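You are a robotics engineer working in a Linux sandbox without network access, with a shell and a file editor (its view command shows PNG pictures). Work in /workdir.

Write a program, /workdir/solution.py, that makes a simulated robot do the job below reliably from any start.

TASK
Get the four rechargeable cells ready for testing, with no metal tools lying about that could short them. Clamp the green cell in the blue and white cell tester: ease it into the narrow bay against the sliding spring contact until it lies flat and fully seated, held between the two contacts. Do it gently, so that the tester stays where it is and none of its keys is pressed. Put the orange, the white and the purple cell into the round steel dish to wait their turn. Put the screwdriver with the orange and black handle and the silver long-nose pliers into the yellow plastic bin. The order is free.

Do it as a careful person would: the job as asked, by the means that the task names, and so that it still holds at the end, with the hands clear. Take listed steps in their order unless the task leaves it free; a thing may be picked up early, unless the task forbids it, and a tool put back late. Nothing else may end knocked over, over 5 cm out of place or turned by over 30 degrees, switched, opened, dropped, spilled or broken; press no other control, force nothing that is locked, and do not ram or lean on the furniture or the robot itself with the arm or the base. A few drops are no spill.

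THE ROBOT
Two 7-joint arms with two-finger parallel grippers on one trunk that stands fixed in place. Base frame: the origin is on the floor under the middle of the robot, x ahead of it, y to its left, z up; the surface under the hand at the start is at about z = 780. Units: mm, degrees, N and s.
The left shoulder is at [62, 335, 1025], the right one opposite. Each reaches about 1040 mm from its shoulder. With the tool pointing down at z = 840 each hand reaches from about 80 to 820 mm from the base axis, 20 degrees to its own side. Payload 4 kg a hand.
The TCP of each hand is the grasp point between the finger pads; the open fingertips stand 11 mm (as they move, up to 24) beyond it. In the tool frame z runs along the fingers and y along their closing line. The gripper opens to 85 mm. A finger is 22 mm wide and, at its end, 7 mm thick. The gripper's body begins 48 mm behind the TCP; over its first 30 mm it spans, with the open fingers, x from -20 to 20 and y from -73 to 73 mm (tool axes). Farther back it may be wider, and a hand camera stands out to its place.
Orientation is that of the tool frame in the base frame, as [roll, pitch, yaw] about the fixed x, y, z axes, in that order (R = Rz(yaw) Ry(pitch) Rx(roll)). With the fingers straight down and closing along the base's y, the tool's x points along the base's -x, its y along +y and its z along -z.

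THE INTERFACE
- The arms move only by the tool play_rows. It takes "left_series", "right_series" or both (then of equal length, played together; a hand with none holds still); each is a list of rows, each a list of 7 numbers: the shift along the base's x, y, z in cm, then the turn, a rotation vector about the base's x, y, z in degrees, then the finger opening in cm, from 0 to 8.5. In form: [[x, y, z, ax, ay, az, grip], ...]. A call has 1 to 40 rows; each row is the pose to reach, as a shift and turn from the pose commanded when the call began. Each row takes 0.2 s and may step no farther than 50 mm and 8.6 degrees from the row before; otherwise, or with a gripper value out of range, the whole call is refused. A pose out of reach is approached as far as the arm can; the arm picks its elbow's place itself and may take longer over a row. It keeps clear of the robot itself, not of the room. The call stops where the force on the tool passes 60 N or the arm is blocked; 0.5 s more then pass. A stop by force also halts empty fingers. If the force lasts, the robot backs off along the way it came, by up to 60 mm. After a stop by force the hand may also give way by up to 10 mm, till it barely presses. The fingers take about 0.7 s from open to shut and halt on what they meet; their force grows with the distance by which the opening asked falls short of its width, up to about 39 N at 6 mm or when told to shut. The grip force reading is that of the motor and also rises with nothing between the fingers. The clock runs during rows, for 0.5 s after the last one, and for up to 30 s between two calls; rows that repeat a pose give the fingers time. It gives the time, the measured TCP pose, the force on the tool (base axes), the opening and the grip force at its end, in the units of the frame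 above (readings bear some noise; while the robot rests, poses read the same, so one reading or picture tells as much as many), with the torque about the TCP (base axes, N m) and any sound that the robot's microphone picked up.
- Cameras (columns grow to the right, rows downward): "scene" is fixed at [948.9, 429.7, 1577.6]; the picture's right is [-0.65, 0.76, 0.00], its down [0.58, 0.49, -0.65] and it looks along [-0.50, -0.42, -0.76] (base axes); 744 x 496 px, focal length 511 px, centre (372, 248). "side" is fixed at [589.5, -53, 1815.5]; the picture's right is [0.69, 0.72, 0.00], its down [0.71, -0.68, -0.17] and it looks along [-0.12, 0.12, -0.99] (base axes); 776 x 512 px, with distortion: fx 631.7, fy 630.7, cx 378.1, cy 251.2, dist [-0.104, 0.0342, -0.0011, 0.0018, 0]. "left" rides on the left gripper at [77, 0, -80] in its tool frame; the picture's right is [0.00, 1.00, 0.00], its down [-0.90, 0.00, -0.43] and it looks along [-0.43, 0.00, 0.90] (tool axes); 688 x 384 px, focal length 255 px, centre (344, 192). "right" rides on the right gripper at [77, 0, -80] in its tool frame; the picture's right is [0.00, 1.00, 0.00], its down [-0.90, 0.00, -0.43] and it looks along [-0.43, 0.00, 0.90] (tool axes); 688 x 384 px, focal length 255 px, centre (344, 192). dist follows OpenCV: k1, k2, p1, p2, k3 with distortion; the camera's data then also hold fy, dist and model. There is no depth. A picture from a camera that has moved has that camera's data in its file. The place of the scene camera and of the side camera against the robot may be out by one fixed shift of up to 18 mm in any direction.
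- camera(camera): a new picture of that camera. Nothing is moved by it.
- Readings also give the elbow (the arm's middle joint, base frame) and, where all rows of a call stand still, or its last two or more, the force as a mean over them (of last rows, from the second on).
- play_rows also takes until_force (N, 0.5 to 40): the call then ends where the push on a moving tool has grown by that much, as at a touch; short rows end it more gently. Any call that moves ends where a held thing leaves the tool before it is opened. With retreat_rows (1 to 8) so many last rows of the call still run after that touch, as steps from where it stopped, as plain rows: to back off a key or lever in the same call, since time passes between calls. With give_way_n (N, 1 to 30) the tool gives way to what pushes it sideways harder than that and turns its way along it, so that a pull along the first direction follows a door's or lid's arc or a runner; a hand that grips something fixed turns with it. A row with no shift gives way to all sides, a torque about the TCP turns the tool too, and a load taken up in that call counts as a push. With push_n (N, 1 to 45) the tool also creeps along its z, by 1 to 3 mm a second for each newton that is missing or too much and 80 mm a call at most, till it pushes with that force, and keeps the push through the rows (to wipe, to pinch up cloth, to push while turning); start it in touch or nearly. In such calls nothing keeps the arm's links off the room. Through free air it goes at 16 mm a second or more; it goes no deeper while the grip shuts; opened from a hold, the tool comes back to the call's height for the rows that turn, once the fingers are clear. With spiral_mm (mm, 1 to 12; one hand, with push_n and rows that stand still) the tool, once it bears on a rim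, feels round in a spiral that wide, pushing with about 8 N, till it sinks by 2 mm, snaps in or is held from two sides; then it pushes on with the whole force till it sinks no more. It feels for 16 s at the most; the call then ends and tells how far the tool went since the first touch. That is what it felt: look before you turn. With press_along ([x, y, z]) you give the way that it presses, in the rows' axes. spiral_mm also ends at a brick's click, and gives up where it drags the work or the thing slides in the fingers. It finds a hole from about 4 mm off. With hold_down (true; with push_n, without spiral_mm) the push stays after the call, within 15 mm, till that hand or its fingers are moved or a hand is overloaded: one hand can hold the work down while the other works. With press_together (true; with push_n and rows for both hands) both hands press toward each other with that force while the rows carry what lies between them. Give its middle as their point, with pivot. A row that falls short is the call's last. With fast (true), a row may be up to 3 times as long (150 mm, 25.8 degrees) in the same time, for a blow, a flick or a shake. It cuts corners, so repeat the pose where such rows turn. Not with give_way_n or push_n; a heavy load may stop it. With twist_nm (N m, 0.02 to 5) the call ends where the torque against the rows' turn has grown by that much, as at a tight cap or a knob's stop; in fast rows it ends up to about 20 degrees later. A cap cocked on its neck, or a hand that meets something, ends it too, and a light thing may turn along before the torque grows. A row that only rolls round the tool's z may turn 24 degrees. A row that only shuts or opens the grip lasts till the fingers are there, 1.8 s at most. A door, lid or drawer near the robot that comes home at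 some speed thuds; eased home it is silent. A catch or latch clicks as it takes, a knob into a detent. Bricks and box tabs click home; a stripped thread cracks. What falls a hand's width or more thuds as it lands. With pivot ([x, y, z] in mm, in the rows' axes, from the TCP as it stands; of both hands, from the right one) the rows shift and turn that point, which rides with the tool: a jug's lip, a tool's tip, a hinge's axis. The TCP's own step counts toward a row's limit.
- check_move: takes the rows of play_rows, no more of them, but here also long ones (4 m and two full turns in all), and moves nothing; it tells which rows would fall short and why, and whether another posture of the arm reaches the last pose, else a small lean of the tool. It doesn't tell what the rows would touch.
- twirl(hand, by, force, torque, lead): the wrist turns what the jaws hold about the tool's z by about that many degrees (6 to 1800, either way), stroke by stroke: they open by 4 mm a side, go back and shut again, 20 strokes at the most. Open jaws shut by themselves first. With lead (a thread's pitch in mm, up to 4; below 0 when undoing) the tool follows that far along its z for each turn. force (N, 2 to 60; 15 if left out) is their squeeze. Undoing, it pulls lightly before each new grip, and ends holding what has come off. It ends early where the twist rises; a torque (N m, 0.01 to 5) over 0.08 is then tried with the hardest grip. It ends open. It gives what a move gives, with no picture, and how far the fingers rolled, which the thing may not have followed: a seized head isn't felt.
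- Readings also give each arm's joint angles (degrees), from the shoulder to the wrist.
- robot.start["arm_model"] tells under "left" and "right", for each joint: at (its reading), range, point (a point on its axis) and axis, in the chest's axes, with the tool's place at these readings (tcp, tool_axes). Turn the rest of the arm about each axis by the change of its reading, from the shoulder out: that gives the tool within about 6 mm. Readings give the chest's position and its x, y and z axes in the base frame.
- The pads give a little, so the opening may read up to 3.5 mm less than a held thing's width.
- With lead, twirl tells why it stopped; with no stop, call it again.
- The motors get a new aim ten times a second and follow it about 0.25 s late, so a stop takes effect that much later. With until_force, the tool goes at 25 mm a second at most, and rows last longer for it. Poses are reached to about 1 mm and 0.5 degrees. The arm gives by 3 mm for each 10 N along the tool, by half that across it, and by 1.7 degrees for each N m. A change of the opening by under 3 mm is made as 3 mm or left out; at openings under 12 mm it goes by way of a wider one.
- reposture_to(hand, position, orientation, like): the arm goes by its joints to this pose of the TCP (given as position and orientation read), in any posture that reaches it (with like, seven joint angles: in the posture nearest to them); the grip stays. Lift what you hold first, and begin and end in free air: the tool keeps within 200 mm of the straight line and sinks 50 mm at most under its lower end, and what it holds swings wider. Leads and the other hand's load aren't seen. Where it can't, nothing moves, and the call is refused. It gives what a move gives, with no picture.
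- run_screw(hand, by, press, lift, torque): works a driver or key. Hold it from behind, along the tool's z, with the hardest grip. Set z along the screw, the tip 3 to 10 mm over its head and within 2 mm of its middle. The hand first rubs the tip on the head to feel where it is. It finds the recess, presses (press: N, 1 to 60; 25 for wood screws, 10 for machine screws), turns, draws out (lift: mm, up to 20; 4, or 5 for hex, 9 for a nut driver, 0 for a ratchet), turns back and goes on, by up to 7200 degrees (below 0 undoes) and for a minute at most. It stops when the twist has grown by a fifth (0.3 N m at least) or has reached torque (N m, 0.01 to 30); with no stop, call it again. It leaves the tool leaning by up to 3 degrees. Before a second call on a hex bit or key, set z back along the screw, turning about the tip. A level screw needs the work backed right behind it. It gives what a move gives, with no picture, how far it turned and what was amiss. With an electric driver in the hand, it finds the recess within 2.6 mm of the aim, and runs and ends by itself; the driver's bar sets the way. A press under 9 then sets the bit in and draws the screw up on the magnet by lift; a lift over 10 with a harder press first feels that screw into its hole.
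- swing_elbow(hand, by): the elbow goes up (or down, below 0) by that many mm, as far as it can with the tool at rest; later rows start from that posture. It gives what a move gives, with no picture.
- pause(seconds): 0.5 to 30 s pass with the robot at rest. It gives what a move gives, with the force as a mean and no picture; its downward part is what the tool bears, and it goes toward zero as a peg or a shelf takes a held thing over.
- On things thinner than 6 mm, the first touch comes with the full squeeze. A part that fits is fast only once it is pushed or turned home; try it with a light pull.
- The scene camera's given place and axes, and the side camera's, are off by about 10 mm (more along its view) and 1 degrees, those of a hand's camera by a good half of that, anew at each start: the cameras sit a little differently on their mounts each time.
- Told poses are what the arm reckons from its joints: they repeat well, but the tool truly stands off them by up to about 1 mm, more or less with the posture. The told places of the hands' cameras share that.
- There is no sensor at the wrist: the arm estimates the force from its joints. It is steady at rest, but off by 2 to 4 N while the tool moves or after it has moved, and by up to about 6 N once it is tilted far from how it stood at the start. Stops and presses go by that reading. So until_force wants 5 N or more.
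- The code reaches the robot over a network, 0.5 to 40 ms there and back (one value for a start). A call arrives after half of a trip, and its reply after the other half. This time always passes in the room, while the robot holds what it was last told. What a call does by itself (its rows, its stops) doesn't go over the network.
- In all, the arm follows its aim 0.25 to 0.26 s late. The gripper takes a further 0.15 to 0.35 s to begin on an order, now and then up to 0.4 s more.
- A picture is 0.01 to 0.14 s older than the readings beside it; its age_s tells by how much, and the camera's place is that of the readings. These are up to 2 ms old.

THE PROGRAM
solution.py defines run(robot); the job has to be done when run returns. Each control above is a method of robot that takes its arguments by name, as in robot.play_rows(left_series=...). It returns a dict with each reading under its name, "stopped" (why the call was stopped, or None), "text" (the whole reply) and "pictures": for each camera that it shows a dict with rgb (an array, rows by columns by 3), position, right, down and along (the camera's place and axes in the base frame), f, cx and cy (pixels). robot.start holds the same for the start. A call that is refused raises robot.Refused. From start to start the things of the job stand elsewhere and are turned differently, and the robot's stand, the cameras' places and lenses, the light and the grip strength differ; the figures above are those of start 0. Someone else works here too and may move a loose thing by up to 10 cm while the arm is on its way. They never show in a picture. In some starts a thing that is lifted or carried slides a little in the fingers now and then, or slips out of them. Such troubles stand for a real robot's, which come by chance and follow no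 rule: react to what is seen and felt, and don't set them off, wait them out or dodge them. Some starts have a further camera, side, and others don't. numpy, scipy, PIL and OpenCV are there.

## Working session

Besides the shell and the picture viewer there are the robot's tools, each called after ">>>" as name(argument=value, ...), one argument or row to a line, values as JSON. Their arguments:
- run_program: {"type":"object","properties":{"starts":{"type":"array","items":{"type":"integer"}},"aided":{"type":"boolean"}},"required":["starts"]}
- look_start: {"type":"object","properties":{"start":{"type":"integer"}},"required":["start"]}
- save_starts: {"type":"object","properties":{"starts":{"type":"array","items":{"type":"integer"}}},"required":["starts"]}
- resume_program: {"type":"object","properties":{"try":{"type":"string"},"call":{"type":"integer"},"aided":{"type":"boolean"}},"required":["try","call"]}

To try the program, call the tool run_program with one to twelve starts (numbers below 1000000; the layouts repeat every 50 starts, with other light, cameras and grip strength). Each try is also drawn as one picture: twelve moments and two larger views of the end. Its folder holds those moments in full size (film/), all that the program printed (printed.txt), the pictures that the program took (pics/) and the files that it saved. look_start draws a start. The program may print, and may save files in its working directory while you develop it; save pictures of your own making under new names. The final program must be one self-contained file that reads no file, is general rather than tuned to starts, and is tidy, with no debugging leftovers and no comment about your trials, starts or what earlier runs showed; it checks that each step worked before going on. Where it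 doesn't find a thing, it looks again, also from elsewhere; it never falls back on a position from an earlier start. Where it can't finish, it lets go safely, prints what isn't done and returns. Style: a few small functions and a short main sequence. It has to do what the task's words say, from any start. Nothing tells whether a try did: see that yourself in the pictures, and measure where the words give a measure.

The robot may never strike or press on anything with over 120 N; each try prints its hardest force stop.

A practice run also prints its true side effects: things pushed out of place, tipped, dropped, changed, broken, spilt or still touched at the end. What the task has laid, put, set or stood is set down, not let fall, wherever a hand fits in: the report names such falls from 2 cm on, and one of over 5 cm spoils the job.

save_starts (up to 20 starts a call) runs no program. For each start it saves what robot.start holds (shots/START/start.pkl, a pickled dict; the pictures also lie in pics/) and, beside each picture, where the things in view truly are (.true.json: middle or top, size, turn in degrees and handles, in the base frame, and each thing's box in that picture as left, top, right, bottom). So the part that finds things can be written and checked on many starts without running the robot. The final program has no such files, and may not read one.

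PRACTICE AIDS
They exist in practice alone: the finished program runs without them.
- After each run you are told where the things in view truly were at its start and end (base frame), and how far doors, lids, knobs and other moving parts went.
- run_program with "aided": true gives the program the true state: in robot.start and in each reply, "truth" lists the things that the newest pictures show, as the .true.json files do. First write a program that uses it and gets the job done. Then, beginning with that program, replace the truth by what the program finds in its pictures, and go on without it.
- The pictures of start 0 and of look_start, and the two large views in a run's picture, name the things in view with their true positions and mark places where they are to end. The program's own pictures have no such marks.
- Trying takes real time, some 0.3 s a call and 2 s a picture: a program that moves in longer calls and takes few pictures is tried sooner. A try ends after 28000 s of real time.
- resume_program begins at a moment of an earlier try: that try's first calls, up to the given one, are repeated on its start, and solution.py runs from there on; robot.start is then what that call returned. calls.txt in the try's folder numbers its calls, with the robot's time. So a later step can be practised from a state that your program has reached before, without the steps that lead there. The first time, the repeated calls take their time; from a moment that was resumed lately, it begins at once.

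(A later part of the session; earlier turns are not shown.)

>>> run_program(
  starts=[1,2,3,5,6,7,9,10,12,13,21,29],
  aided=true,
)

```text
start 1: the program ran to its end; ended at 417 s after 193 calls; force stops 0; side effects: none; picture: runs/011_start1/film.png
truly, at the start (base frame, mm): green rechargeable cell middle [359.0, 25.0, 787.0], turned 89.0 degrees; cell tester bay top [464.0, -157.0, 798.0], turned -78.0 degrees; orange rechargeable cell middle [321.0, -81.0, 787.0], turned 17.0 degrees; steel parts dish middle [614.0, 184.0, 801.0], turned 3.0 degrees; white rechargeable cell middle [621.0, -87.0, 787.0], turned -95.0 degrees; purple rechargeable cell middle [420.0, -60.0, 787.0], turned -90.0 degrees; cross screwdriver middle [528.0, 18.0, 795.0], turned -23.0 degrees; hardware bin middle [385.0, 165.0, 842.0], turned -90.0 degrees; long-nose pliers middle [763.0, 154.0, 783.0], turned 10.0 degrees; tester off button middle [458.0, -179.0, 800.0], slid to -0.0 (shut 0.0, open 2.0); inlet wire middle [364.0, -293.0, 817.0]; tester zero button middle [470.0, -176.0, 800.0], slid to -0.0 (shut 0.0, open 2.0); mains fan rotor middle [323.0, -253.0, 800.0], turned to -0.0 degrees (shut 0.0, open 360.0); shielding bag with spare parts middle [406.0, -180.0, 786.0], turned -90.0 degrees; tester hold button middle [482.0, -175.0, 800.0], slid to -0.0 (shut 0.0, open 2.0); earth wire middle [375.0, -283.0, 806.0]
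truly, at the end (base frame, mm): green rechargeable cell middle [466.0, -156.0, 805.0], turned 102.0 degrees; cell tester bay top [465.0, -157.0, 798.0], turned -78.0 degrees; orange rechargeable cell middle [595.0, 166.0, 801.0], turned 33.0 degrees; steel parts dish middle [614.0, 184.0, 801.0], turned 3.0 degrees; white rechargeable cell middle [632.0, 157.0, 801.0], turned 173.0 degrees; purple rechargeable cell middle [592.0, 206.0, 801.0], turned -97.0 degrees; cross screwdriver middle [383.0, 155.0, 806.0], turned -20.0 degrees; hardware bin middle [385.0, 165.0, 842.0], turned -90.0 degrees; long-nose pliers middle [365.0, 145.0, 787.0], turned -83.0 degrees; red link wire middle [328.0, -510.0, 849.0]; black link wire middle [320.0, -506.0, 846.0]; red link wire middle [331.0, -499.0, 846.0]; black link wire middle [334.0, -511.0, 839.0]; yellow control board middle [273.0, -500.0, 815.0], turned -90.0 degrees; fan wire middle [366.0, -530.0, 839.0]; sensor wire middle [397.0, -432.0, 835.0]
truly, parts that move: tester off button slides from 0 (shut) to 2 (open) mm: -0 at the start, -0 to -0 on the way, -0 at the end; tester zero button slides from 0 (shut) to 2 (open) mm: -0 at the start, -0 to -0 on the way, -0 at the end; mains fan rotor turns from 0 (shut) to 360 (open) degrees: -0 at the start, -0 to -0 on the way, -0 at the end; tester hold button slides from 0 (shut) to 2 (open) mm: -0 at the start, -0 to -0 on the way, -0 at the end; tester on button slides from 0 (shut) to 2 (open) mm: -0 at the start, -0 to -0 on the way, -0 at the end; tester test button slides from 0 (shut) to 2 (open) mm: -0 at the start, -0 to -0 on the way, -0 at the end; pliers handle turns from 0 (shut) to 28 (open) degrees: -0 at the start, -0 to -0 on the way, 0 at the end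; alcohol spray trigger turns from 0 (shut) to 20 (open) degrees: -0 at the start, -0 to -0 on the way, -0 at the end

start 2: the program ran to its end; ended at 428 s after 195 calls; force stops 0; side effects: none; picture: runs/011_start2/film.png
truly, at the start (base frame, mm): green rechargeable cell middle [270.0, -26.0, 787.0], turned -86.0 degrees; cell tester bay top [414.0, -207.0, 798.0], turned -78.0 degrees; orange rechargeable cell middle [274.0, -137.0, 787.0], turned -173.0 degrees; steel parts dish middle [552.0, 91.0, 801.0], turned -169.0 degrees; white rechargeable cell middle [612.0, -138.0, 787.0], turned -119.0 degrees; purple rechargeable cell middle [391.0, -101.0, 787.0], turned 99.0 degrees; cross screwdriver middle [518.0, -33.0, 795.0], turned 3.0 degrees; hardware bin middle [335.0, 115.0, 842.0], turned -90.0 degrees; long-nose pliers middle [705.0, 70.0, 783.0], turned 16.0 degrees; tester off button middle [408.0, -229.0, 800.0], slid to -0.0 (shut 0.0, open 2.0); tester zero button middle [420.0, -226.0, 800.0], slid to -0.0 (shut 0.0, open 2.0); tester hold button middle [432.0, -225.0, 800.0], slid to -0.0 (shut 0.0, open 2.0); inlet wire middle [314.0, -343.0, 817.0]; tester test button middle [445.0, -223.0, 800.0], slid to -0.0 (shut 0.0, open 2.0); tester on button middle [459.0, -221.0, 800.0], slid to -0.0 (shut 0.0, open 2.0); earth wire middle [325.0, -333.0, 806.0]
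truly, at the end (base frame, mm): green rechargeable cell middle [415.0, -206.0, 805.0], turned -79.0 degrees; cell tester bay top [415.0, -207.0, 798.0], turned -79.0 degrees; orange rechargeable cell middle [570.0, 113.0, 801.0], turned -139.0 degrees; steel parts dish middle [552.0, 91.0, 801.0], turned -169.0 degrees; white rechargeable cell middle [530.0, 115.0, 801.0], turned 1.0 degrees; purple rechargeable cell middle [577.0, 71.0, 801.0], turned 91.0 degrees; cross screwdriver middle [334.0, 96.0, 806.0], turned -21.0 degrees; hardware bin middle [335.0, 115.0, 842.0], turned -90.0 degrees; long-nose pliers middle [317.0, 91.0, 787.0], turned -82.0 degrees; red link wire middle [278.0, -560.0, 849.0]; red link wire middle [281.0, -549.0, 846.0]; black link wire middle [270.0, -556.0, 846.0]; sensor wire middle [347.0, -482.0, 835.0]; black link wire middle [284.0, -561.0, 839.0]; fan wire middle [316.0, -580.0, 839.0]; red meter wire middle [325.0, -586.0, 835.0]
truly, parts that move: tester off button slides from 0 (shut) to 2 (open) mm: -0 at the start, -0 to -0 on the way, -0 at the end; tester zero button slides from 0 (shut) to 2 (open) mm: -0 at the start, -0 to -0 on the way, -0 at the end; tester hold button slides from 0 (shut) to 2 (open) mm: -0 at the start, -0 to -0 on the way, -0 at the end; tester test button slides from 0 (shut) to 2 (open) mm: -0 at the start, -0 to -0 on the way, -0 at the end; tester on button slides from 0 (shut) to 2 (open) mm: -0 at the start, -0 to -0 on the way, -0 at the end; pliers handle turns from 0 (shut) to 28 (open) degrees: -0 at the start, -0 to -0 on the way, 0 at the end; tester spring contact slides from 0 (shut) to 4 (open) mm: -0 at the start, -0 to 0.5 on the way, 0.5 at the end; mains fan rotor turns from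 0 (shut) to 360 (open) degrees: -0 at the start, -0 to -0 on the way, -0 at the end

start 3: the program ran to its end; ended at 446 s after 202 calls; force stops 0; side effects: none; picture: runs/011_start3/film.png
truly, at the start (base frame, mm): green rechargeable cell middle [322.0, -60.0, 787.0], turned 115.0 degrees; cell tester bay top [464.0, -207.0, 798.0], turned -78.0 degrees; orange rechargeable cell middle [287.0, -126.0, 787.0], turned 176.0 degrees; steel parts dish middle [582.0, 98.0, 801.0], turned 163.0 degrees; white rechargeable cell middle [668.0, -159.0, 787.0], turned 98.0 degrees; purple rechargeable cell middle [420.0, -110.0, 787.0], turned -90.0 degrees; cross screwdriver middle [535.0, -44.0, 795.0], turned -174.0 degrees; hardware bin middle [334.0, 123.0, 842.0], turned -91.0 degrees; long-nose pliers middle [760.0, 40.0, 783.0], turned 0.0 degrees; tester spring contact middle [440.0, -212.0, 804.0], slid to -0.0 (shut 0.0, open 4.0); tester off button middle [458.0, -229.0, 800.0], slid to -0.0 (shut 0.0, open 2.0); tester zero button middle [470.0, -226.0, 800.0], slid to -0.0 (shut 0.0, open 2.0); tester hold button middle [482.0, -225.0, 800.0], slid to -0.0 (shut 0.0, open 2.0); tester test button middle [495.0, -223.0, 800.0], slid to -0.0 (shut 0.0, open 2.0); tester on button middle [509.0, -221.0, 800.0], slid to -0.0 (shut 0.0, open 2.0); shielding bag with spare parts middle [406.0, -230.0, 786.0], turned -90.0 degrees
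truly, at the end (base frame, mm): green rechargeable cell middle [466.0, -207.0, 805.0], turned 101.0 degrees; cell tester bay top [466.0, -207.0, 798.0], turned -78.0 degrees; orange rechargeable cell middle [607.0, 100.0, 801.0], turned -177.0 degrees; steel parts dish middle [582.0, 98.0, 801.0], turned 163.0 degrees; white rechargeable cell middle [592.0, 63.0, 801.0], turned 63.0 degrees; purple rechargeable cell middle [566.0, 133.0, 801.0], turned -27.0 degrees; cross screwdriver middle [333.0, 103.0, 803.0], turned -21.0 degrees; hardware bin middle [334.0, 123.0, 842.0], turned -91.0 degrees; long-nose pliers middle [314.0, 130.0, 787.0], turned 57.0 degrees; black link wire middle [320.0, -556.0, 846.0]; red link wire middle [328.0, -560.0, 849.0]; red link wire middle [331.0, -549.0, 846.0]; black link wire middle [334.0, -561.0, 839.0]; yellow control board middle [273.0, -550.0, 815.0], turned -90.0 degrees; sensor wire middle [397.0, -482.0, 835.0]; fan wire middle [366.0, -580.0, 839.0]
truly, parts that move: tester spring contact slides from 0 (shut) to 4 (open) mm: -0 at the start, -0 to 0.5 on the way, 0.5 at the end; tester off button slides from 0 (shut) to 2 (open) mm: -0 at the start, -0 to -0 on the way, -0 at the end; tester zero button slides from 0 (shut) to 2 (open) mm: -0 at the start, -0 to -0 on the way, -0 at the end; tester hold button slides from 0 (shut) to 2 (open) mm: -0 at the start, -0 to -0 on the way, -0 at the end; tester test button slides from 0 (shut) to 2 (open) mm: -0 at the start, -0 to -0 on the way, -0 at the end; tester on button slides from 0 (shut) to 2 (open) mm: -0 at the start, -0 to -0 on the way, -0 at the end; mains fan rotor turns from 0 (shut) to 360 (open) degrees: -0 at the start, -0 to -0 on the way, -0 at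 the end; pliers handle turns from 0 (shut) to 28 (open) degrees: -0 at the start, -0 to -0 on the way, 0 at the end
screwdriver: something has moved

start 5: the program ran to its end; ended at 438 s after 193 calls; force stops 0; side effects: none; picture: runs/011_start5/film.png
truly, at the start (base frame, mm): green rechargeable cell middle [292.0, -41.0, 787.0], turned 19.0 degrees; cell tester bay top [414.0, -207.0, 798.0], turned -78.0 degrees; orange rechargeable cell middle [288.0, -129.0, 787.0], turned 34.0 degrees; steel parts dish middle [570.0, 110.0, 801.0], turned -90.0 degrees; white rechargeable cell middle [580.0, -145.0, 787.0], turned -95.0 degrees; purple rechargeable cell middle [359.0, -103.0, 787.0], turned 140.0 degrees; cross screwdriver middle [541.0, -55.0, 795.0], turned 170.0 degrees; hardware bin middle [335.0, 115.0, 842.0], turned -90.0 degrees; long-nose pliers middle [705.0, 81.0, 783.0], turned -180.0 degrees; tester off button middle [408.0, -229.0, 800.0], slid to -0.0 (shut 0.0, open 2.0); tester zero button middle [420.0, -226.0, 800.0], slid to -0.0 (shut 0.0, open 2.0); tester hold button middle [432.0, -225.0, 800.0], slid to -0.0 (shut 0.0, open 2.0); tester test button middle [445.0, -223.0, 800.0], slid to -0.0 (shut 0.0, open 2.0); tester on button middle [459.0, -221.0, 800.0], slid to -0.0 (shut 0.0, open 2.0); blue and white cell tester middle [455.0, -209.0, 795.0], turned -90.0 degrees; shielding bag with spare parts middle [356.0, -229.0, 786.0], turned -90.0 degrees
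truly, at the end (base frame, mm): green rechargeable cell middle [415.0, -207.0, 805.0], turned 102.0 degrees; cell tester bay top [415.0, -208.0, 798.0], turned -78.0 degrees; orange rechargeable cell middle [556.0, 137.0, 801.0], turned 60.0 degrees; steel parts dish middle [570.0, 110.0, 801.0], turned -90.0 degrees; white rechargeable cell middle [606.0, 128.0, 801.0], turned 170.0 degrees; purple rechargeable cell middle [542.0, 95.0, 801.0], turned 80.0 degrees; cross screwdriver middle [333.0, 138.0, 804.0], turned 22.0 degrees; hardware bin middle [335.0, 115.0, 842.0], turned -90.0 degrees; long-nose pliers middle [308.0, 108.0, 787.0], turned -121.0 degrees; red link wire middle [278.0, -560.0, 849.0]; red link wire middle [281.0, -549.0, 846.0]; black link wire middle [270.0, -556.0, 846.0]; sensor wire middle [347.0, -482.0, 835.0]; black link wire middle [284.0, -561.0, 839.0]; fan wire middle [316.0, -580.0, 839.0]; red meter wire middle [325.0, -586.0, 835.0]
truly, parts that move: tester off button slides from 0 (shut) to 2 (open) mm: -0 at the start, -0 to -0 on the way, -0 at the end; tester zero button slides from 0 (shut) to 2 (open) mm: -0 at the start, -0 to -0 on the way, -0 at the end; tester hold button slides from 0 (shut) to 2 (open) mm: -0 at the start, -0 to -0 on the way, -0 at the end; tester test button slides from 0 (shut) to 2 (open) mm: -0 at the start, -0 to -0 on the way, -0 at the end; tester on button slides from 0 (shut) to 2 (open) mm: -0 at the start, -0 to -0 on the way, -0 at the end; alcohol spray trigger turns from 0 (shut) to 20 (open) degrees: -0 at the start, -0 to -0 on the way, -0 at the end; pliers handle turns from 0 (shut) to 28 (open) degrees: -0 at the start, -0 to -0 on the way, 0 at the end; tester spring contact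 slides from 0 (shut) to 4 (open) mm: -0 at the start, -0 to 0.4 on the way, 0.4 at the end

start 6: the program ran to its end; ended at 442 s after 195 calls; force stops 0; side effects: none; picture: runs/011_start6/film.png
truly, at the start (base frame, mm): green rechargeable cell middle [297.0, 14.0, 787.0], turned 140.0 degrees; cell tester bay top [414.0, -107.0, 798.0], turned -78.0 degrees; orange rechargeable cell middle [322.0, -50.0, 787.0], turned 179.0 degrees; steel parts dish middle [509.0, 209.0, 801.0], turned -166.0 degrees; white rechargeable cell middle [600.0, -50.0, 787.0], turned -90.0 degrees; purple rechargeable cell middle [370.0, -10.0, 787.0], turned -90.0 degrees; cross screwdriver middle [475.0, 39.0, 795.0], turned -3.0 degrees; hardware bin middle [310.0, 199.0, 842.0], turned -7.0 degrees; long-nose pliers middle [733.0, 89.0, 783.0], turned 170.0 degrees; tester zero button middle [420.0, -126.0, 800.0], slid to -0.0 (shut 0.0, open 2.0); tester hold button middle [432.0, -125.0, 800.0], slid to -0.0 (shut 0.0, open 2.0); tester off button middle [408.0, -129.0, 800.0], slid to -0.0 (shut 0.0, open 2.0); tester test button middle [445.0, -123.0, 800.0], slid to -0.0 (shut 0.0, open 2.0); tester on button middle [459.0, -121.0, 800.0], slid to -0.0 (shut 0.0, open 2.0); inlet wire middle [314.0, -243.0, 817.0]; earth wire middle [325.0, -233.0, 806.0]
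truly, at the end (base frame, mm): green rechargeable cell middle [416.0, -107.0, 805.0], turned 102.0 degrees; cell tester bay top [415.0, -108.0, 798.0], turned -78.0 degrees; orange rechargeable cell middle [536.0, 185.0, 801.0], turned 94.0 degrees; steel parts dish middle [509.0, 209.0, 801.0], turned -166.0 degrees; white rechargeable cell middle [495.0, 175.0, 801.0], turned 24.0 degrees; purple rechargeable cell middle [503.0, 238.0, 801.0], turned -16.0 degrees; cross screwdriver middle [335.0, 193.0, 800.0], turned 63.0 degrees; hardware bin middle [310.0, 199.0, 842.0], turned -7.0 degrees; long-nose pliers middle [313.0, 214.0, 787.0], turned -39.0 degrees; red link wire middle [278.0, -460.0, 849.0]; black link wire middle [270.0, -456.0, 846.0]; red link wire middle [281.0, -449.0, 846.0]; black link wire middle [284.0, -461.0, 839.0]; fan wire middle [316.0, -480.0, 839.0]; red meter wire middle [325.0, -486.0, 835.0]; black meter wire middle [328.0, -487.0, 834.0]
truly, parts that move: tester zero button slides from 0 (shut) to 2 (open) mm: -0 at the start, -0 to -0 on the way, -0 at the end; tester hold button slides from 0 (shut) to 2 (open) mm: -0 at the start, -0 to -0 on the way, -0 at the end; tester off button slides from 0 (shut) to 2 (open) mm: -0 at the start, -0 to -0 on the way, -0 at the end; tester test button slides from 0 (shut) to 2 (open) mm: -0 at the start, -0 to -0 on the way, -0 at the end; tester on button slides from 0 (shut) to 2 (open) mm: -0 at the start, -0 to -0 on the way, -0 at the end; mains fan rotor turns from 0 (shut) to 360 (open) degrees: -0 at the start, -0 to -0 on the way, -0 at the end; alcohol spray trigger turns from 0 (shut) to 20 (open) degrees: -0 at the start, -0 to -0 on the way, -0 at the end; pliers handle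 turns from 0 (shut) to 28 (open) degrees: -0 at the start, -0 to -0 on the way, -0 at the end

start 7: the program ran to its end; ended at 463 s after 214 calls; force stops 0; side effects: none; picture: runs/011_start7/film.png
truly, at the start (base frame, mm): green rechargeable cell middle [340.0, 20.0, 787.0], turned 156.0 degrees; cell tester bay top [464.0, -107.0, 798.0], turned -78.0 degrees; orange rechargeable cell middle [344.0, -49.0, 787.0], turned -10.0 degrees; steel parts dish middle [613.0, 231.0, 801.0], turned 96.0 degrees; white rechargeable cell middle [653.0, -36.0, 787.0], turned 34.0 degrees; purple rechargeable cell middle [420.0, -10.0, 787.0], turned -90.0 degrees; cross screwdriver middle [614.0, 28.0, 795.0], turned -177.0 degrees; hardware bin middle [374.0, 202.0, 842.0], turned 105.0 degrees; long-nose pliers middle [831.0, 228.0, 783.0], turned -74.0 degrees; tester off button middle [458.0, -129.0, 800.0], slid to -0.0 (shut 0.0, open 2.0); tester zero button middle [470.0, -126.0, 800.0], slid to -0.0 (shut 0.0, open 2.0); inlet wire middle [364.0, -243.0, 817.0]; tester hold button middle [482.0, -125.0, 800.0], slid to -0.0 (shut 0.0, open 2.0); shielding bag with spare parts middle [406.0, -130.0, 786.0], turned -90.0 degrees; mains fan rotor middle [323.0, -203.0, 800.0], turned to -0.0 degrees (shut 0.0, open 360.0); tester test button middle [495.0, -123.0, 800.0], slid to -0.0 (shut 0.0, open 2.0)
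truly, at the end (base frame, mm): green rechargeable cell middle [465.0, -105.0, 805.0], turned 101.0 degrees; cell tester bay top [465.0, -106.0, 798.0], turned -79.0 degrees; orange rechargeable cell middle [632.0, 194.0, 801.0], turned 116.0 degrees; steel parts dish middle [613.0, 231.0, 801.0], turned 96.0 degrees; white rechargeable cell middle [584.0, 208.0, 801.0], turned -4.0 degrees; purple rechargeable cell middle [639.0, 249.0, 801.0], turned -94.0 degrees; cross screwdriver middle [371.0, 222.0, 799.0], turned 175.0 degrees; hardware bin middle [374.0, 202.0, 842.0], turned 105.0 degrees; long-nose pliers middle [367.0, 162.0, 787.0], turned -96.0 degrees; red link wire middle [328.0, -460.0, 849.0]; black link wire middle [320.0, -456.0, 846.0]; red link wire middle [331.0, -449.0, 846.0]; black link wire middle [334.0, -461.0, 839.0]; yellow control board middle [273.0, -450.0, 815.0], turned -90.0 degrees; fan wire middle [366.0, -480.0, 839.0]; red meter wire middle [375.0, -486.0, 835.0]
truly, parts that move: tester off button slides from 0 (shut) to 2 (open) mm: -0 at the start, -0 to -0 on the way, -0 at the end; tester zero button slides from 0 (shut) to 2 (open) mm: -0 at the start, -0 to -0 on the way, -0 at the end; tester hold button slides from 0 (shut) to 2 (open) mm: -0 at the start, -0 to -0 on the way, -0 at the end; mains fan rotor turns from 0 (shut) to 360 (open) degrees: -0 at the start, -0 to -0 on the way, -0 at the end; tester test button slides from 0 (shut) to 2 (open) mm: -0 at the start, -0 to -0 on the way, -0 at the end; tester on button slides from 0 (shut) to 2 (open) mm: -0 at the start, -0 to -0 on the way, -0 at the end; alcohol spray trigger turns from 0 (shut) to 20 (open) degrees: -0 at the start, -0 to -0 on the way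, -0 at the end; pliers handle turns from 0 (shut) to 28 (open) degrees: -0 at the start, -0 to 0.5 on the way, 0.5 at the end
screwdriver: it is not in the fingers

start 9: the program ran to its end; ended at 434 s after 195 calls; force stops 0; side effects: none; picture: runs/011_start9/film.png
truly, at the start (base frame, mm): green rechargeable cell middle [280.0, -70.0, 787.0], turned 146.0 degrees; cell tester bay top [414.0, -207.0, 798.0], turned -78.0 degrees; orange rechargeable cell middle [244.0, -126.0, 787.0], turned 75.0 degrees; steel parts dish middle [554.0, 137.0, 801.0], turned 6.0 degrees; white rechargeable cell middle [578.0, -134.0, 787.0], turned -146.0 degrees; purple rechargeable cell middle [370.0, -101.0, 787.0], turned 91.0 degrees; cross screwdriver middle [497.0, -30.0, 795.0], turned -180.0 degrees; hardware bin middle [335.0, 115.0, 842.0], turned -90.0 degrees; long-nose pliers middle [776.0, 156.0, 783.0], turned 80.0 degrees; tester zero button middle [420.0, -226.0, 800.0], slid to -0.0 (shut 0.0, open 2.0); tester hold button middle [432.0, -225.0, 800.0], slid to -0.0 (shut 0.0, open 2.0); tester off button middle [408.0, -229.0, 800.0], slid to -0.0 (shut 0.0, open 2.0); tester test button middle [445.0, -223.0, 800.0], slid to -0.0 (shut 0.0, open 2.0); tester on button middle [459.0, -221.0, 800.0], slid to -0.0 (shut 0.0, open 2.0); blue and white cell tester middle [455.0, -209.0, 795.0], turned -90.0 degrees; shielding bag with spare parts middle [356.0, -229.0, 786.0], turned -90.0 degrees
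truly, at the end (base frame, mm): green rechargeable cell middle [415.0, -206.0, 805.0], turned 102.0 degrees; cell tester bay top [415.0, -207.0, 798.0], turned -78.0 degrees; orange rechargeable cell middle [523.0, 109.0, 801.0], turned 36.0 degrees; steel parts dish middle [554.0, 137.0, 801.0], turned 6.0 degrees; white rechargeable cell middle [585.0, 111.0, 801.0], turned 176.0 degrees; purple rechargeable cell middle [539.0, 169.0, 801.0], turned 156.0 degrees; cross screwdriver middle [334.0, 96.0, 806.0], turned -20.0 degrees; hardware bin middle [335.0, 115.0, 842.0], turned -90.0 degrees; long-nose pliers middle [317.0, 92.0, 787.0], turned -82.0 degrees; red link wire middle [278.0, -560.0, 849.0]; red link wire middle [281.0, -549.0, 846.0]; black link wire middle [270.0, -556.0, 846.0]; sensor wire middle [347.0, -482.0, 835.0]; black link wire middle [284.0, -561.0, 839.0]; fan wire middle [316.0, -580.0, 839.0]; red meter wire middle [325.0, -586.0, 835.0]
truly, parts that move: tester zero button slides from 0 (shut) to 2 (open) mm: -0 at the start, -0 to -0 on the way, -0 at the end; tester hold button slides from 0 (shut) to 2 (open) mm: -0 at the start, -0 to -0 on the way, -0 at the end; tester off button slides from 0 (shut) to 2 (open) mm: -0 at the start, -0 to -0 on the way, -0 at the end; tester test button slides from 0 (shut) to 2 (open) mm: -0 at the start, -0 to -0 on the way, -0 at the end; tester on button slides from 0 (shut) to 2 (open) mm: -0 at the start, -0 to -0 on the way, -0 at the end; alcohol spray trigger turns from 0 (shut) to 20 (open) degrees: -0 at the start, -0 to -0 on the way, -0 at the end; pliers handle turns from 0 (shut) to 28 (open) degrees: -0 at the start, -0 to -0 on the way, 0 at the end; tester spring contact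 slides from 0 (shut) to 4 (open) mm: -0 at the start, -0 to 0.5 on the way, 0.5 at the end

start 10: the program ran to its end; ended at 475 s after 216 calls; force stops 0; side effects: none; picture: runs/011_start10/film.png
truly, at the start (base frame, mm): green rechargeable cell middle [317.0, -34.0, 787.0], turned 155.0 degrees; cell tester bay top [464.0, -157.0, 798.0], turned -78.0 degrees; orange rechargeable cell middle [340.0, -96.0, 787.0], turned -138.0 degrees; steel parts dish middle [620.0, 160.0, 801.0], turned -90.0 degrees; white rechargeable cell middle [646.0, -113.0, 787.0], turned 76.0 degrees; purple rechargeable cell middle [446.0, -59.0, 787.0], turned -19.0 degrees; cross screwdriver middle [580.0, 10.0, 795.0], turned -10.0 degrees; hardware bin middle [383.0, 175.0, 842.0], turned 87.0 degrees; long-nose pliers middle [770.0, 31.0, 783.0], turned 180.0 degrees; inlet wire middle [364.0, -293.0, 817.0]; tester off button middle [458.0, -179.0, 800.0], slid to -0.0 (shut 0.0, open 2.0); tester zero button middle [470.0, -176.0, 800.0], slid to -0.0 (shut 0.0, open 2.0); tester hold button middle [482.0, -175.0, 800.0], slid to -0.0 (shut 0.0, open 2.0); earth wire middle [375.0, -283.0, 806.0]; tester test button middle [495.0, -173.0, 800.0], slid to -0.0 (shut 0.0, open 2.0); brown live wire middle [362.0, -296.0, 806.0]
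truly, at the end (base frame, mm): green rechargeable cell middle [465.0, -156.0, 805.0], turned 102.0 degrees; cell tester bay top [465.0, -157.0, 798.0], turned -78.0 degrees; orange rechargeable cell middle [598.0, 188.0, 801.0], turned -60.0 degrees; steel parts dish middle [620.0, 160.0, 801.0], turned -90.0 degrees; white rechargeable cell middle [591.0, 137.0, 801.0], turned 80.0 degrees; purple rechargeable cell middle [645.0, 178.0, 801.0], turned 170.0 degrees; cross screwdriver middle [382.0, 186.0, 803.0], turned 147.0 degrees; hardware bin middle [383.0, 175.0, 842.0], turned 87.0 degrees; long-nose pliers middle [405.0, 155.0, 787.0], turned -143.0 degrees; red link wire middle [328.0, -510.0, 849.0]; black link wire middle [320.0, -506.0, 846.0]; red link wire middle [331.0, -499.0, 846.0]; black link wire middle [334.0, -511.0, 839.0]; yellow control board middle [273.0, -500.0, 815.0], turned -90.0 degrees; fan wire middle [366.0, -530.0, 839.0]; sensor wire middle [397.0, -432.0, 835.0]
truly, parts that move: tester off button slides from 0 (shut) to 2 (open) mm: -0 at the start, -0 to -0 on the way, -0 at the end; tester zero button slides from 0 (shut) to 2 (open) mm: -0 at the start, -0 to -0 on the way, -0 at the end; tester hold button slides from 0 (shut) to 2 (open) mm: -0 at the start, -0 to -0 on the way, -0 at the end; tester test button slides from 0 (shut) to 2 (open) mm: -0 at the start, -0 to -0 on the way, -0 at the end; mains fan rotor turns from 0 (shut) to 360 (open) degrees: -0 at the start, -0 to -0 on the way, -0 at the end; tester on button slides from 0 (shut) to 2 (open) mm: -0 at the start, -0 to -0 on the way, -0 at the end; pliers handle turns from 0 (shut) to 28 (open) degrees: -0 at the start, -0 to 0.5 on the way, 0.3 at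 the end; alcohol spray trigger turns from 0 (shut) to 20 (open) degrees: -0 at the start, -0 to -0 on the way, -0 at the end
screwdriver: it is not in the fingers

start 12: the program ran to its end; ended at 440 s after 195 calls; force stops 0; side effects: none; picture: runs/011_start12/film.png
truly, at the start (base frame, mm): green rechargeable cell middle [336.0, -25.0, 787.0], turned -58.0 degrees; cell tester bay top [464.0, -157.0, 798.0], turned -78.0 degrees; orange rechargeable cell middle [349.0, -79.0, 787.0], turned 127.0 degrees; steel parts dish middle [600.0, 116.0, 801.0], turned -1.0 degrees; white rechargeable cell middle [666.0, -94.0, 787.0], turned 95.0 degrees; purple rechargeable cell middle [413.0, -55.0, 787.0], turned -80.0 degrees; cross screwdriver middle [588.0, -31.0, 795.0], turned -8.0 degrees; hardware bin middle [355.0, 137.0, 842.0], turned 71.0 degrees; long-nose pliers middle [755.0, 187.0, 783.0], turned -177.0 degrees; inlet wire middle [364.0, -293.0, 817.0]; tester off button middle [458.0, -179.0, 800.0], slid to -0.0 (shut 0.0, open 2.0); tester zero button middle [470.0, -176.0, 800.0], slid to -0.0 (shut 0.0, open 2.0); tester hold button middle [482.0, -175.0, 800.0], slid to -0.0 (shut 0.0, open 2.0); earth wire middle [375.0, -283.0, 806.0]; tester test button middle [495.0, -173.0, 800.0], slid to -0.0 (shut 0.0, open 2.0); tester on button middle [509.0, -171.0, 800.0], slid to -0.0 (shut 0.0, open 2.0)
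truly, at the end (base frame, mm): green rechargeable cell middle [465.0, -157.0, 805.0], turned -78.0 degrees; cell tester bay top [464.0, -157.0, 798.0], turned -78.0 degrees; orange rechargeable cell middle [579.0, 107.0, 801.0], turned 19.0 degrees; steel parts dish middle [600.0, 116.0, 801.0], turned -1.0 degrees; white rechargeable cell middle [628.0, 86.0, 801.0], turned 169.0 degrees; purple rechargeable cell middle [582.0, 152.0, 801.0], turned -101.0 degrees; cross screwdriver middle [363.0, 155.0, 803.0], turned 141.0 degrees; hardware bin middle [355.0, 137.0, 842.0], turned 71.0 degrees; long-nose pliers middle [382.0, 135.0, 787.0], turned 40.0 degrees; red link wire middle [328.0, -510.0, 849.0]; black link wire middle [320.0, -506.0, 846.0]; red link wire middle [331.0, -499.0, 846.0]; black link wire middle [334.0, -511.0, 839.0]; yellow control board middle [273.0, -500.0, 815.0], turned -90.0 degrees; fan wire middle [366.0, -530.0, 839.0]; sensor wire middle [397.0, -432.0, 835.0]
truly, parts that move: tester off button slides from 0 (shut) to 2 (open) mm: -0 at the start, -0 to -0 on the way, -0 at the end; tester zero button slides from 0 (shut) to 2 (open) mm: -0 at the start, -0 to -0 on the way, -0 at the end; tester hold button slides from 0 (shut) to 2 (open) mm: -0 at the start, -0 to -0 on the way, -0 at the end; tester test button slides from 0 (shut) to 2 (open) mm: -0 at the start, -0 to -0 on the way, -0 at the end; tester on button slides from 0 (shut) to 2 (open) mm: -0 at the start, -0 to -0 on the way, -0 at the end; mains fan rotor turns from 0 (shut) to 360 (open) degrees: -0 at the start, -0 to -0 on the way, -0 at the end; pliers handle turns from 0 (shut) to 28 (open) degrees: -0 at the start, -0 to -0 on the way, 0 at the end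; alcohol spray trigger turns from 0 (shut) to 20 (open) degrees: -0 at the start, -0 to -0 on the way, -0 at the end

start 13: the program ran to its end; ended at 450 s after 193 calls; force stops 0; side effects: none; picture: runs/011_start13/film.png
truly, at the start (base frame, mm): green rechargeable cell middle [376.0, 28.0, 787.0], turned -139.0 degrees; cell tester bay top [514.0, -157.0, 798.0], turned -78.0 degrees; orange rechargeable cell middle [346.0, -85.0, 787.0], turned -109.0 degrees; steel parts dish middle [670.0, 160.0, 801.0], turned -90.0 degrees; white rechargeable cell middle [700.0, -100.0, 787.0], turned -90.0 degrees; purple rechargeable cell middle [508.0, -47.0, 787.0], turned -177.0 degrees; cross screwdriver middle [615.0, 30.0, 795.0], turned 177.0 degrees; hardware bin middle [435.0, 165.0, 842.0], turned -90.0 degrees; long-nose pliers middle [810.0, 174.0, 783.0], turned 9.0 degrees; inlet wire middle [414.0, -293.0, 817.0]; earth wire middle [425.0, -283.0, 806.0]; tester off button middle [508.0, -179.0, 800.0], slid to -0.0 (shut 0.0, open 2.0); mains fan rotor middle [373.0, -253.0, 800.0], turned to -0.0 degrees (shut 0.0, open 360.0); brown live wire middle [412.0, -296.0, 806.0]; tester zero button middle [520.0, -176.0, 800.0], slid to -0.0 (shut 0.0, open 2.0); tester hold button middle [532.0, -175.0, 800.0], slid to -0.0 (shut 0.0, open 2.0)
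truly, at the end (base frame, mm): green rechargeable cell middle [515.0, -157.0, 805.0], turned -79.0 degrees; cell tester bay top [515.0, -157.0, 798.0], turned -79.0 degrees; orange rechargeable cell middle [674.0, 131.0, 801.0], turned 170.0 degrees; steel parts dish middle [670.0, 160.0, 801.0], turned -90.0 degrees; white rechargeable cell middle [694.0, 185.0, 801.0], turned 10.0 degrees; purple rechargeable cell middle [635.0, 155.0, 801.0], turned -170.0 degrees; cross screwdriver middle [433.0, 186.0, 803.0], turned 21.0 degrees; hardware bin middle [435.0, 165.0, 842.0], turned -90.0 degrees; long-nose pliers middle [405.0, 194.0, 787.0], turned 97.0 degrees; black link wire middle [370.0, -506.0, 846.0]; red link wire middle [378.0, -510.0, 849.0]; red link wire middle [381.0, -499.0, 846.0]; yellow control board middle [323.0, -500.0, 815.0], turned -90.0 degrees; black link wire middle [384.0, -511.0, 839.0]; fan wire middle [416.0, -530.0, 839.0]; black aluminium charger case middle [331.0, -485.0, 802.0], turned -90.0 degrees
truly, parts that move: tester off button slides from 0 (shut) to 2 (open) mm: -0 at the start, -0 to -0 on the way, -0 at the end; mains fan rotor turns from 0 (shut) to 360 (open) degrees: -0 at the start, -0 to -0 on the way, -0 at the end; tester zero button slides from 0 (shut) to 2 (open) mm: -0 at the start, -0 to -0 on the way, -0 at the end; tester hold button slides from 0 (shut) to 2 (open) mm: -0 at the start, -0 to -0 on the way, -0 at the end; tester on button slides from 0 (shut) to 2 (open) mm: -0 at the start, -0 to -0 on the way, -0 at the end; tester test button slides from 0 (shut) to 2 (open) mm: -0 at the start, -0 to -0 on the way, -0 at the end; pliers handle turns from 0 (shut) to 28 (open) degrees: -0 at the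 start, -0 to -0 on the way, 0 at the end; tester spring contact slides from 0 (shut) to 4 (open) mm: -0 at the start, -0 to 0.5 on the way, 0.5 at the end

start 21: the program ran to its end; ended at 481 s after 216 calls; force stops 0; side effects: none; picture: runs/011_start21/film.png
truly, at the start (base frame, mm): green rechargeable cell middle [380.0, 60.0, 787.0], turned -90.0 degrees; cell tester bay top [514.0, -107.0, 798.0], turned -78.0 degrees; orange rechargeable cell middle [343.0, -12.0, 787.0], turned -27.0 degrees; steel parts dish middle [651.0, 213.0, 801.0], turned 99.0 degrees; white rechargeable cell middle [700.0, -50.0, 787.0], turned -90.0 degrees; purple rechargeable cell middle [470.0, -10.0, 787.0], turned -90.0 degrees; cross screwdriver middle [630.0, 60.0, 795.0], turned -10.0 degrees; hardware bin middle [411.0, 189.0, 842.0], turned 92.0 degrees; long-nose pliers middle [810.0, 140.0, 783.0], turned 0.0 degrees; inlet wire middle [414.0, -243.0, 817.0]; mains fan rotor middle [373.0, -203.0, 800.0], turned to -0.0 degrees (shut 0.0, open 360.0); earth wire middle [425.0, -233.0, 806.0]; tester spring contact middle [490.0, -112.0, 804.0], slid to -0.0 (shut 0.0, open 4.0); brown live wire middle [412.0, -246.0, 806.0]; black mains panel middle [367.0, -207.0, 799.0], turned -90.0 degrees; shielding bag with spare parts middle [456.0, -130.0, 786.0], turned -90.0 degrees
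truly, at the end (base frame, mm): green rechargeable cell middle [516.0, -106.0, 805.0], turned -79.0 degrees; cell tester bay top [515.0, -107.0, 798.0], turned -79.0 degrees; orange rechargeable cell middle [671.0, 179.0, 801.0], turned 119.0 degrees; steel parts dish middle [651.0, 213.0, 801.0], turned 99.0 degrees; white rechargeable cell middle [676.0, 245.0, 801.0], turned -91.0 degrees; purple rechargeable cell middle [619.0, 189.0, 801.0], turned -1.0 degrees; cross screwdriver middle [409.0, 200.0, 806.0], turned 152.0 degrees; hardware bin middle [411.0, 189.0, 842.0], turned 92.0 degrees; long-nose pliers middle [434.0, 203.0, 787.0], turned 81.0 degrees; black link wire middle [370.0, -456.0, 846.0]; red link wire middle [378.0, -460.0, 849.0]; red link wire middle [381.0, -449.0, 846.0]; yellow control board middle [323.0, -450.0, 815.0], turned -90.0 degrees; black link wire middle [384.0, -461.0, 839.0]; fan wire middle [416.0, -480.0, 839.0]; red meter wire middle [425.0, -486.0, 835.0]
truly, parts that move: mains fan rotor turns from 0 (shut) to 360 (open) degrees: -0 at the start, -0 to -0 on the way, -0 at the end; tester spring contact slides from 0 (shut) to 4 (open) mm: -0 at the start, -0 to 1 on the way, 0.5 at the end; tester on button slides from 0 (shut) to 2 (open) mm: -0 at the start, -0 to -0 on the way, -0 at the end; tester test button slides from 0 (shut) to 2 (open) mm: -0 at the start, -0 to -0 on the way, -0 at the end; tester hold button slides from 0 (shut) to 2 (open) mm: -0 at the start, -0 to -0 on the way, -0 at the end; tester zero button slides from 0 (shut) to 2 (open) mm: -0 at the start, -0 to -0 on the way, -0 at the end; pliers handle turns from 0 (shut) to 28 (open) degrees: -0 at the start, -0 to 17.5 on the way, 0.3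 at the end; alcohol spray trigger turns from 0 (shut) to 20 (open) degrees: -0 at the start, -0 to -0 on the way, -0 at the end
pliers: it is not in the fingers

start 29: the program ran to its end; ended at 418 s after 195 calls; force stops 0; side effects: none; picture: runs/011_start29/film.png
truly, at the start (base frame, mm): green rechargeable cell middle [314.0, -76.0, 787.0], turned -91.0 degrees; cell tester bay top [464.0, -207.0, 798.0], turned -78.0 degrees; orange rechargeable cell middle [297.0, -128.0, 787.0], turned 53.0 degrees; steel parts dish middle [628.0, 111.0, 801.0], turned 92.0 degrees; white rechargeable cell middle [650.0, -150.0, 787.0], turned -90.0 degrees; purple rechargeable cell middle [405.0, -109.0, 787.0], turned -171.0 degrees; cross screwdriver middle [495.0, -16.0, 795.0], turned 175.0 degrees; hardware bin middle [358.0, 119.0, 842.0], turned 88.0 degrees; long-nose pliers middle [846.0, 148.0, 783.0], turned 89.0 degrees; inlet wire middle [364.0, -343.0, 817.0]; earth wire middle [375.0, -333.0, 806.0]; shielding bag with spare parts middle [406.0, -229.0, 786.0], turned -90.0 degrees; mains fan rotor middle [323.0, -303.0, 800.0], turned to -0.0 degrees (shut 0.0, open 360.0); brown live wire middle [362.0, -346.0, 806.0]; black barrel plug middle [412.0, -275.0, 785.0], turned -92.0 degrees; blue and white cell tester middle [505.0, -209.0, 795.0], turned -90.0 degrees
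truly, at the end (base frame, mm): green rechargeable cell middle [466.0, -209.0, 805.0], turned -78.0 degrees; cell tester bay top [465.0, -209.0, 798.0], turned -78.0 degrees; orange rechargeable cell middle [615.0, 70.0, 801.0], turned 82.0 degrees; steel parts dish middle [628.0, 111.0, 801.0], turned 92.0 degrees; white rechargeable cell middle [599.0, 130.0, 801.0], turned -78.0 degrees; purple rechargeable cell middle [661.0, 120.0, 801.0], turned -118.0 degrees; cross screwdriver middle [360.0, 97.0, 806.0], turned -161.0 degrees; hardware bin middle [358.0, 119.0, 842.0], turned 88.0 degrees; long-nose pliers middle [384.0, 121.0, 787.0], turned 66.0 degrees; black link wire middle [320.0, -556.0, 846.0]; red link wire middle [328.0, -560.0, 849.0]; red link wire middle [331.0, -549.0, 846.0]; black link wire middle [334.0, -561.0, 839.0]; yellow control board middle [273.0, -550.0, 815.0], turned -90.0 degrees; sensor wire middle [397.0, -482.0, 835.0]; fan wire middle [366.0, -580.0, 839.0]
truly, parts that move: mains fan rotor turns from 0 (shut) to 360 (open) degrees: -0 at the start, -0 to -0 on the way, -0 at the end; tester off button slides from 0 (shut) to 2 (open) mm: -0 at the start, -0 to -0 on the way, -0 at the end; tester zero button slides from 0 (shut) to 2 (open) mm: -0 at the start, -0 to -0 on the way, -0 at the end; tester hold button slides from 0 (shut) to 2 (open) mm: -0 at the start, -0 to -0 on the way, -0 at the end; tester test button slides from 0 (shut) to 2 (open) mm: -0 at the start, -0 to -0 on the way, -0 at the end; tester on button slides from 0 (shut) to 2 (open) mm: -0 at the start, -0 to -0 on the way, -0 at the end; pliers handle turns from 0 (shut) to 28 (open) degrees: -0 at the start, -0 to 0.1 on the way, 0.1 at the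 end; tester spring contact slides from 0 (shut) to 4 (open) mm: -0 at the start, -0 to 1.1 on the way, 0.5 at the end
```

```bash
cd /workdir; for s in 1 2 3 5 6 7 9 10 12 13 21 29; do echo "== $s"; grep -E "MOVED|PRINT|OOR|REAL" runs/011_start$s/log.txt | cut -c1-130; grep -E "INHAND" runs/011_start$s/log.txt | awk '{gsub(/[\[\]]/,""); if ($2>2.5||$2<-2.5||$3>2.5||$3<-2.5||$4>2.5||$4<-2.5||$6>3) printf "%d:(%s %s %s t%s) ", NR,$2,$3,$4,$6} END {print ""}'; done; for s in 7 10 21; do echo == $s; grep -B7 -A3 PRINT runs/011_start$s/log.txt | cut -c1-210; done
```

```text
== 1
MOVED orange cell [589.9 162.6 794.6] -> [595. 166. 794. 123.]
REAL 351.3 CPU 20.9
17:(-2.7 -1.1 0.3 t14) 18:(-2.9 -1.9 0.6 t15) 
== 2
REAL 341.0 CPU 21.7
5:(0.2 -0.3 -0.3 t7) 6:(0. -0.4 0. t7) 17:(2.3 0.9 0.6 t14) 18:(1.4 0.1 0.3 t15) 
== 3
MOVED screwdriver [592.7 -37.9 780. ] -> [ 663.9  -99.9  780.  -169. ]
PRINT screwdriver: something has moved
MOVED orange cell [613.8 100.5 794.9] -> [607. 100. 794. -87.]
REAL 366.3 CPU 22.1
10:(0.2 1.2 0.4 t5) 11:(0.4 0.3 -0.5 t5) 12:(0.2 1.2 -0.4 t5) 17:(-1.7 0.4 1.2 t13) 18:(-2.2 0.5 0.8 t13) 
== 5
MOVED white cell [598.3 130.  794.4] -> [606. 128. 794. 260.]
REAL 351.5 CPU 20.7
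17:(-1.4 0.4 0.3 t13) 18:(-1.6 -0.1 0.5 t13) 
== 6
MOVED purple cell [496.3 238.8 794.7] -> [503. 238. 794.  74.]
REAL 373.1 CPU 19.4
17:(-1.4 -0.5 0.9 t13) 18:(-1.3 -0.5 0.3 t13) 
== 7
PRINT screwdriver: it is not in the fingers
MOVED orange cell [627.8 202.  794.4] -> [632. 194. 794. 206.]
REAL 376.8 CPU 23.0
4:(-0.1 -0.3 0.5 t22) 5:(-0.3 -0.1 0.4 t22) 6:(-0.4 -0.3 0.4 t22) 17:(-2.1 0.1 0.5 t13) 18:(-1.8 -0.6 0.4 t13) 
== 9
MOVED white cell [576.7 111.6 794.2] -> [585. 111. 794. 266.]
MOVED orange cell [531.1 114.8 794.3] -> [523. 109. 794. 126.]
REAL 357.6 CPU 20.4
17:(-1. 0.1 0. t13) 18:(-1.4 -0.8 -0.2 t13) 
== 10
PRINT screwdriver: it is not in the fingers
REAL 380.2 CPU 22.8
1:(-0.8 3.3 0.5 t0) 3:(-1. 3. 0.1 t1) 5:(-0.6 -2.9 0.7 t14) 6:(0.1 -3. 0.9 t14) 11:(2.1 0.5 0.5 t8) 12:(2.5 0.3 0.6 t8) 15:(-0.3 -1. 0.5 t6) 17:(-2. 0.2 0.3 t13) 18:(-1.6 -0.4 0.5 t13) 
== 12
MOVED white cell [619.5  88.  793.8] -> [628.  86. 794. 259.]
MOVED purple cell [580.8 144.2 794.3] -> [582. 152. 794. -11.]
MOVED orange cell [569.6 104.6 794.2] -> [579. 107. 794. 109.]
REAL 349.1 CPU 20.0
17:(1.1 -0.1 0.4 t13) 18:(0.7 0.5 -0.1 t13) 
== 13
REAL 361.0 CPU 19.5
2:(-0.5 0.9 -1.8 t5) 3:(-0.7 1.1 -1.8 t5) 9:(0.4 0.5 -0.1 t11) 14:(0.1 0.4 0.6 t5) 15:(-0.4 -0.2 0.7 t5) 17:(1.5 0.4 0.3 t13) 18:(1.8 0.2 1.3 t13) 
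== 21
PRINT pliers: it is not in the fingers
MOVED screwdriver [457.4 166.5 791.6] -> [460.2 172.8 791.  152. ]
MOVED white cell [675.8 237.3 794.5] -> [676. 245. 794.  -1.]
MOVED purple cell [626.1 188.5 794.6] -> [619. 189. 794.  89.]
MOVED orange cell [667.2 185.3 794.5] -> [671. 179. 794. 209.]
REAL 366.9 CPU 23.5
5:(-0.1 -3.2 0.8 t13) 6:(-0.4 -3.2 0.1 t13) 17:(2.3 1.8 0.6 t17) 18:(2.7 1.6 1.1 t18) 
== 29
MOVED orange cell [616.9  80.8 795. ] -> [615.  70. 794. 172.]
REAL 344.2 CPU 19.6
17:(2.4 0.3 0. t13) 18:(2. -0.4 -0.3 t13) 
== 7
   165.8 left transfer/pick_up/lower/move [672.1  30.7 858.8] gap 47.2 F [-2.1 -1.6  1.5] j7 -26.8  
LOOK 19 transfer/transfer/pick_up/steady
   166.5 left transfer/transfer/pick_up/move [672.2  30.9 848.1] gap 47.2 F [-0.8 -0.5  0.9] j7 -26.8  
   168.6 left transfer/pick_up/lower/move [672.2  30.9 808.3] gap 47.2 F [ 0.6  1.6 -0.6] j7 -26.6  
   170.3 left transfer/pick_up/set_grip/move [672.   30.8 808.8] gap 33.6 F [ 0.6  0.8 -0.6] j7 -26.6  
   171.5 left transfer/pick_up/rise/move [672.1  31.3 837.9] gap 33.6 F [ 1.2 -0.9 -0.7] j7 -26.7  
   173.0 left transfer/pick_up/rise/move [661.6  35.9 988.9] gap 0.0 F [0.9 0.1 1.4] j7 -27.7 stopped in row 4 (left hand): the held thing left the tool; the commanded pose is now the measured one 
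PRINT screwdriver: it is not in the fingers
   174.9 left transfer/transfer/set_grip/move [661.8  36.1 989.2] gap 47.6 F [ 0.4 -0.6  1. ] j7 -27.7  
   179.0 left overlook/travel/park/swing [ 249.8  450.3 1150. ] gap 47.6 F [-0.5  1.3  0.6] j7 4.9  
   182.7 right survey/overlook/travel/swing [ 329.6 -104.7 1062.6] gap 85.2 F [-0.4 -1.1  0.9] j7 3.2  
== 10
   166.2 right transfer/pick_up/lower/move [523.2  20.1 858.4] gap 47.1 F [-0.3  0.2 -0.1] j7 -38.5  
LOOK 19 transfer/transfer/pick_up/steady
   167.0 right transfer/transfer/pick_up/move [523.1  19.9 849. ] gap 47.1 F [ 0.2  0.6 -0.9] j7 -38.3  
   169.1 right transfer/pick_up/lower/move [523.   20.  807.7] gap 47.1 F [-0.2 -0.3  0.1] j7 -37.8  
   171.0 right transfer/pick_up/set_grip/move [523.3  19.9 808.2] gap 33.1 F [-0.1 -0.2  0.1] j7 -38.2  
   172.2 right transfer/pick_up/rise/move [523.2  19.8 838.9] gap 18.2 F [-0.6 -0.3 -0.2] j7 -38.6 stopped in row 3 (right hand): the held thing left the tool; the commanded pose is now the measured one 
   173.6 right transfer/pick_up/rise/move [523.3  19.7 990.2] gap 0.0 F [ 0.2 -1.1 -1. ] j7 -41.0  
PRINT screwdriver: it is not in the fingers
   175.5 right transfer/transfer/set_grip/move [523.5  19.8 990.7] gap 47.1 F [-0.2 -1.1  0. ] j7 -41.0  
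   178.4 right survey/overlook/travel/swing [ 328.9 -105.1 1063. ] gap 47.1 F [0.7 0.3 0.2] j7 2.9  
LOOK 20 transfer/transfer/survey/overlook
== 21
   118.3 left transfer/pick_up/set_grip/move [745.2 175.7 990.3] gap 32.8 F [-0.9 -2.2 -0.7] j7 66.9  
LOOK 12 transfer/transfer/pick_up/steady
   124.4 left transfer/pick_up/lower/move [784.1 167.3 855.9] gap 32.8 F [-2.  -2.6 -1.4] j7 66.9  
LOOK 13 transfer/transfer/pick_up/steady
   125.2 left transfer/transfer/pick_up/move [786.4 166.5 847.3] gap 32.8 F [-1.2 -1.4 -0.9] j7 66.9  
   127.3 left transfer/pick_up/lower/move [788.3 166.  807.8] gap 33.1 F [-0.6 -2.9  1.5] j7 67.1  
   129.3 left transfer/pick_up/set_grip/move [789.4 166.2 809.4] gap 0.0 F [-1.2  0.   1.5] j7 67.2  
PRINT pliers: it is not in the fingers
   131.2 left transfer/transfer/set_grip/move [787.8 165.3 807.7] gap 32.8 F [-1.5 -0.9  1. ] j7 67.1  
   132.3 left transfer/transfer/rise/move [787.6 166.3 836.2] gap 32.8 F [ 0.5 -1.4 -1.5] j7 66.8  
   133.7 left transfer/transfer/rise/move [745.3 175.4 989.8] gap 32.8 F [-1.9 -2.5 -3.4] j7 67.2  
```

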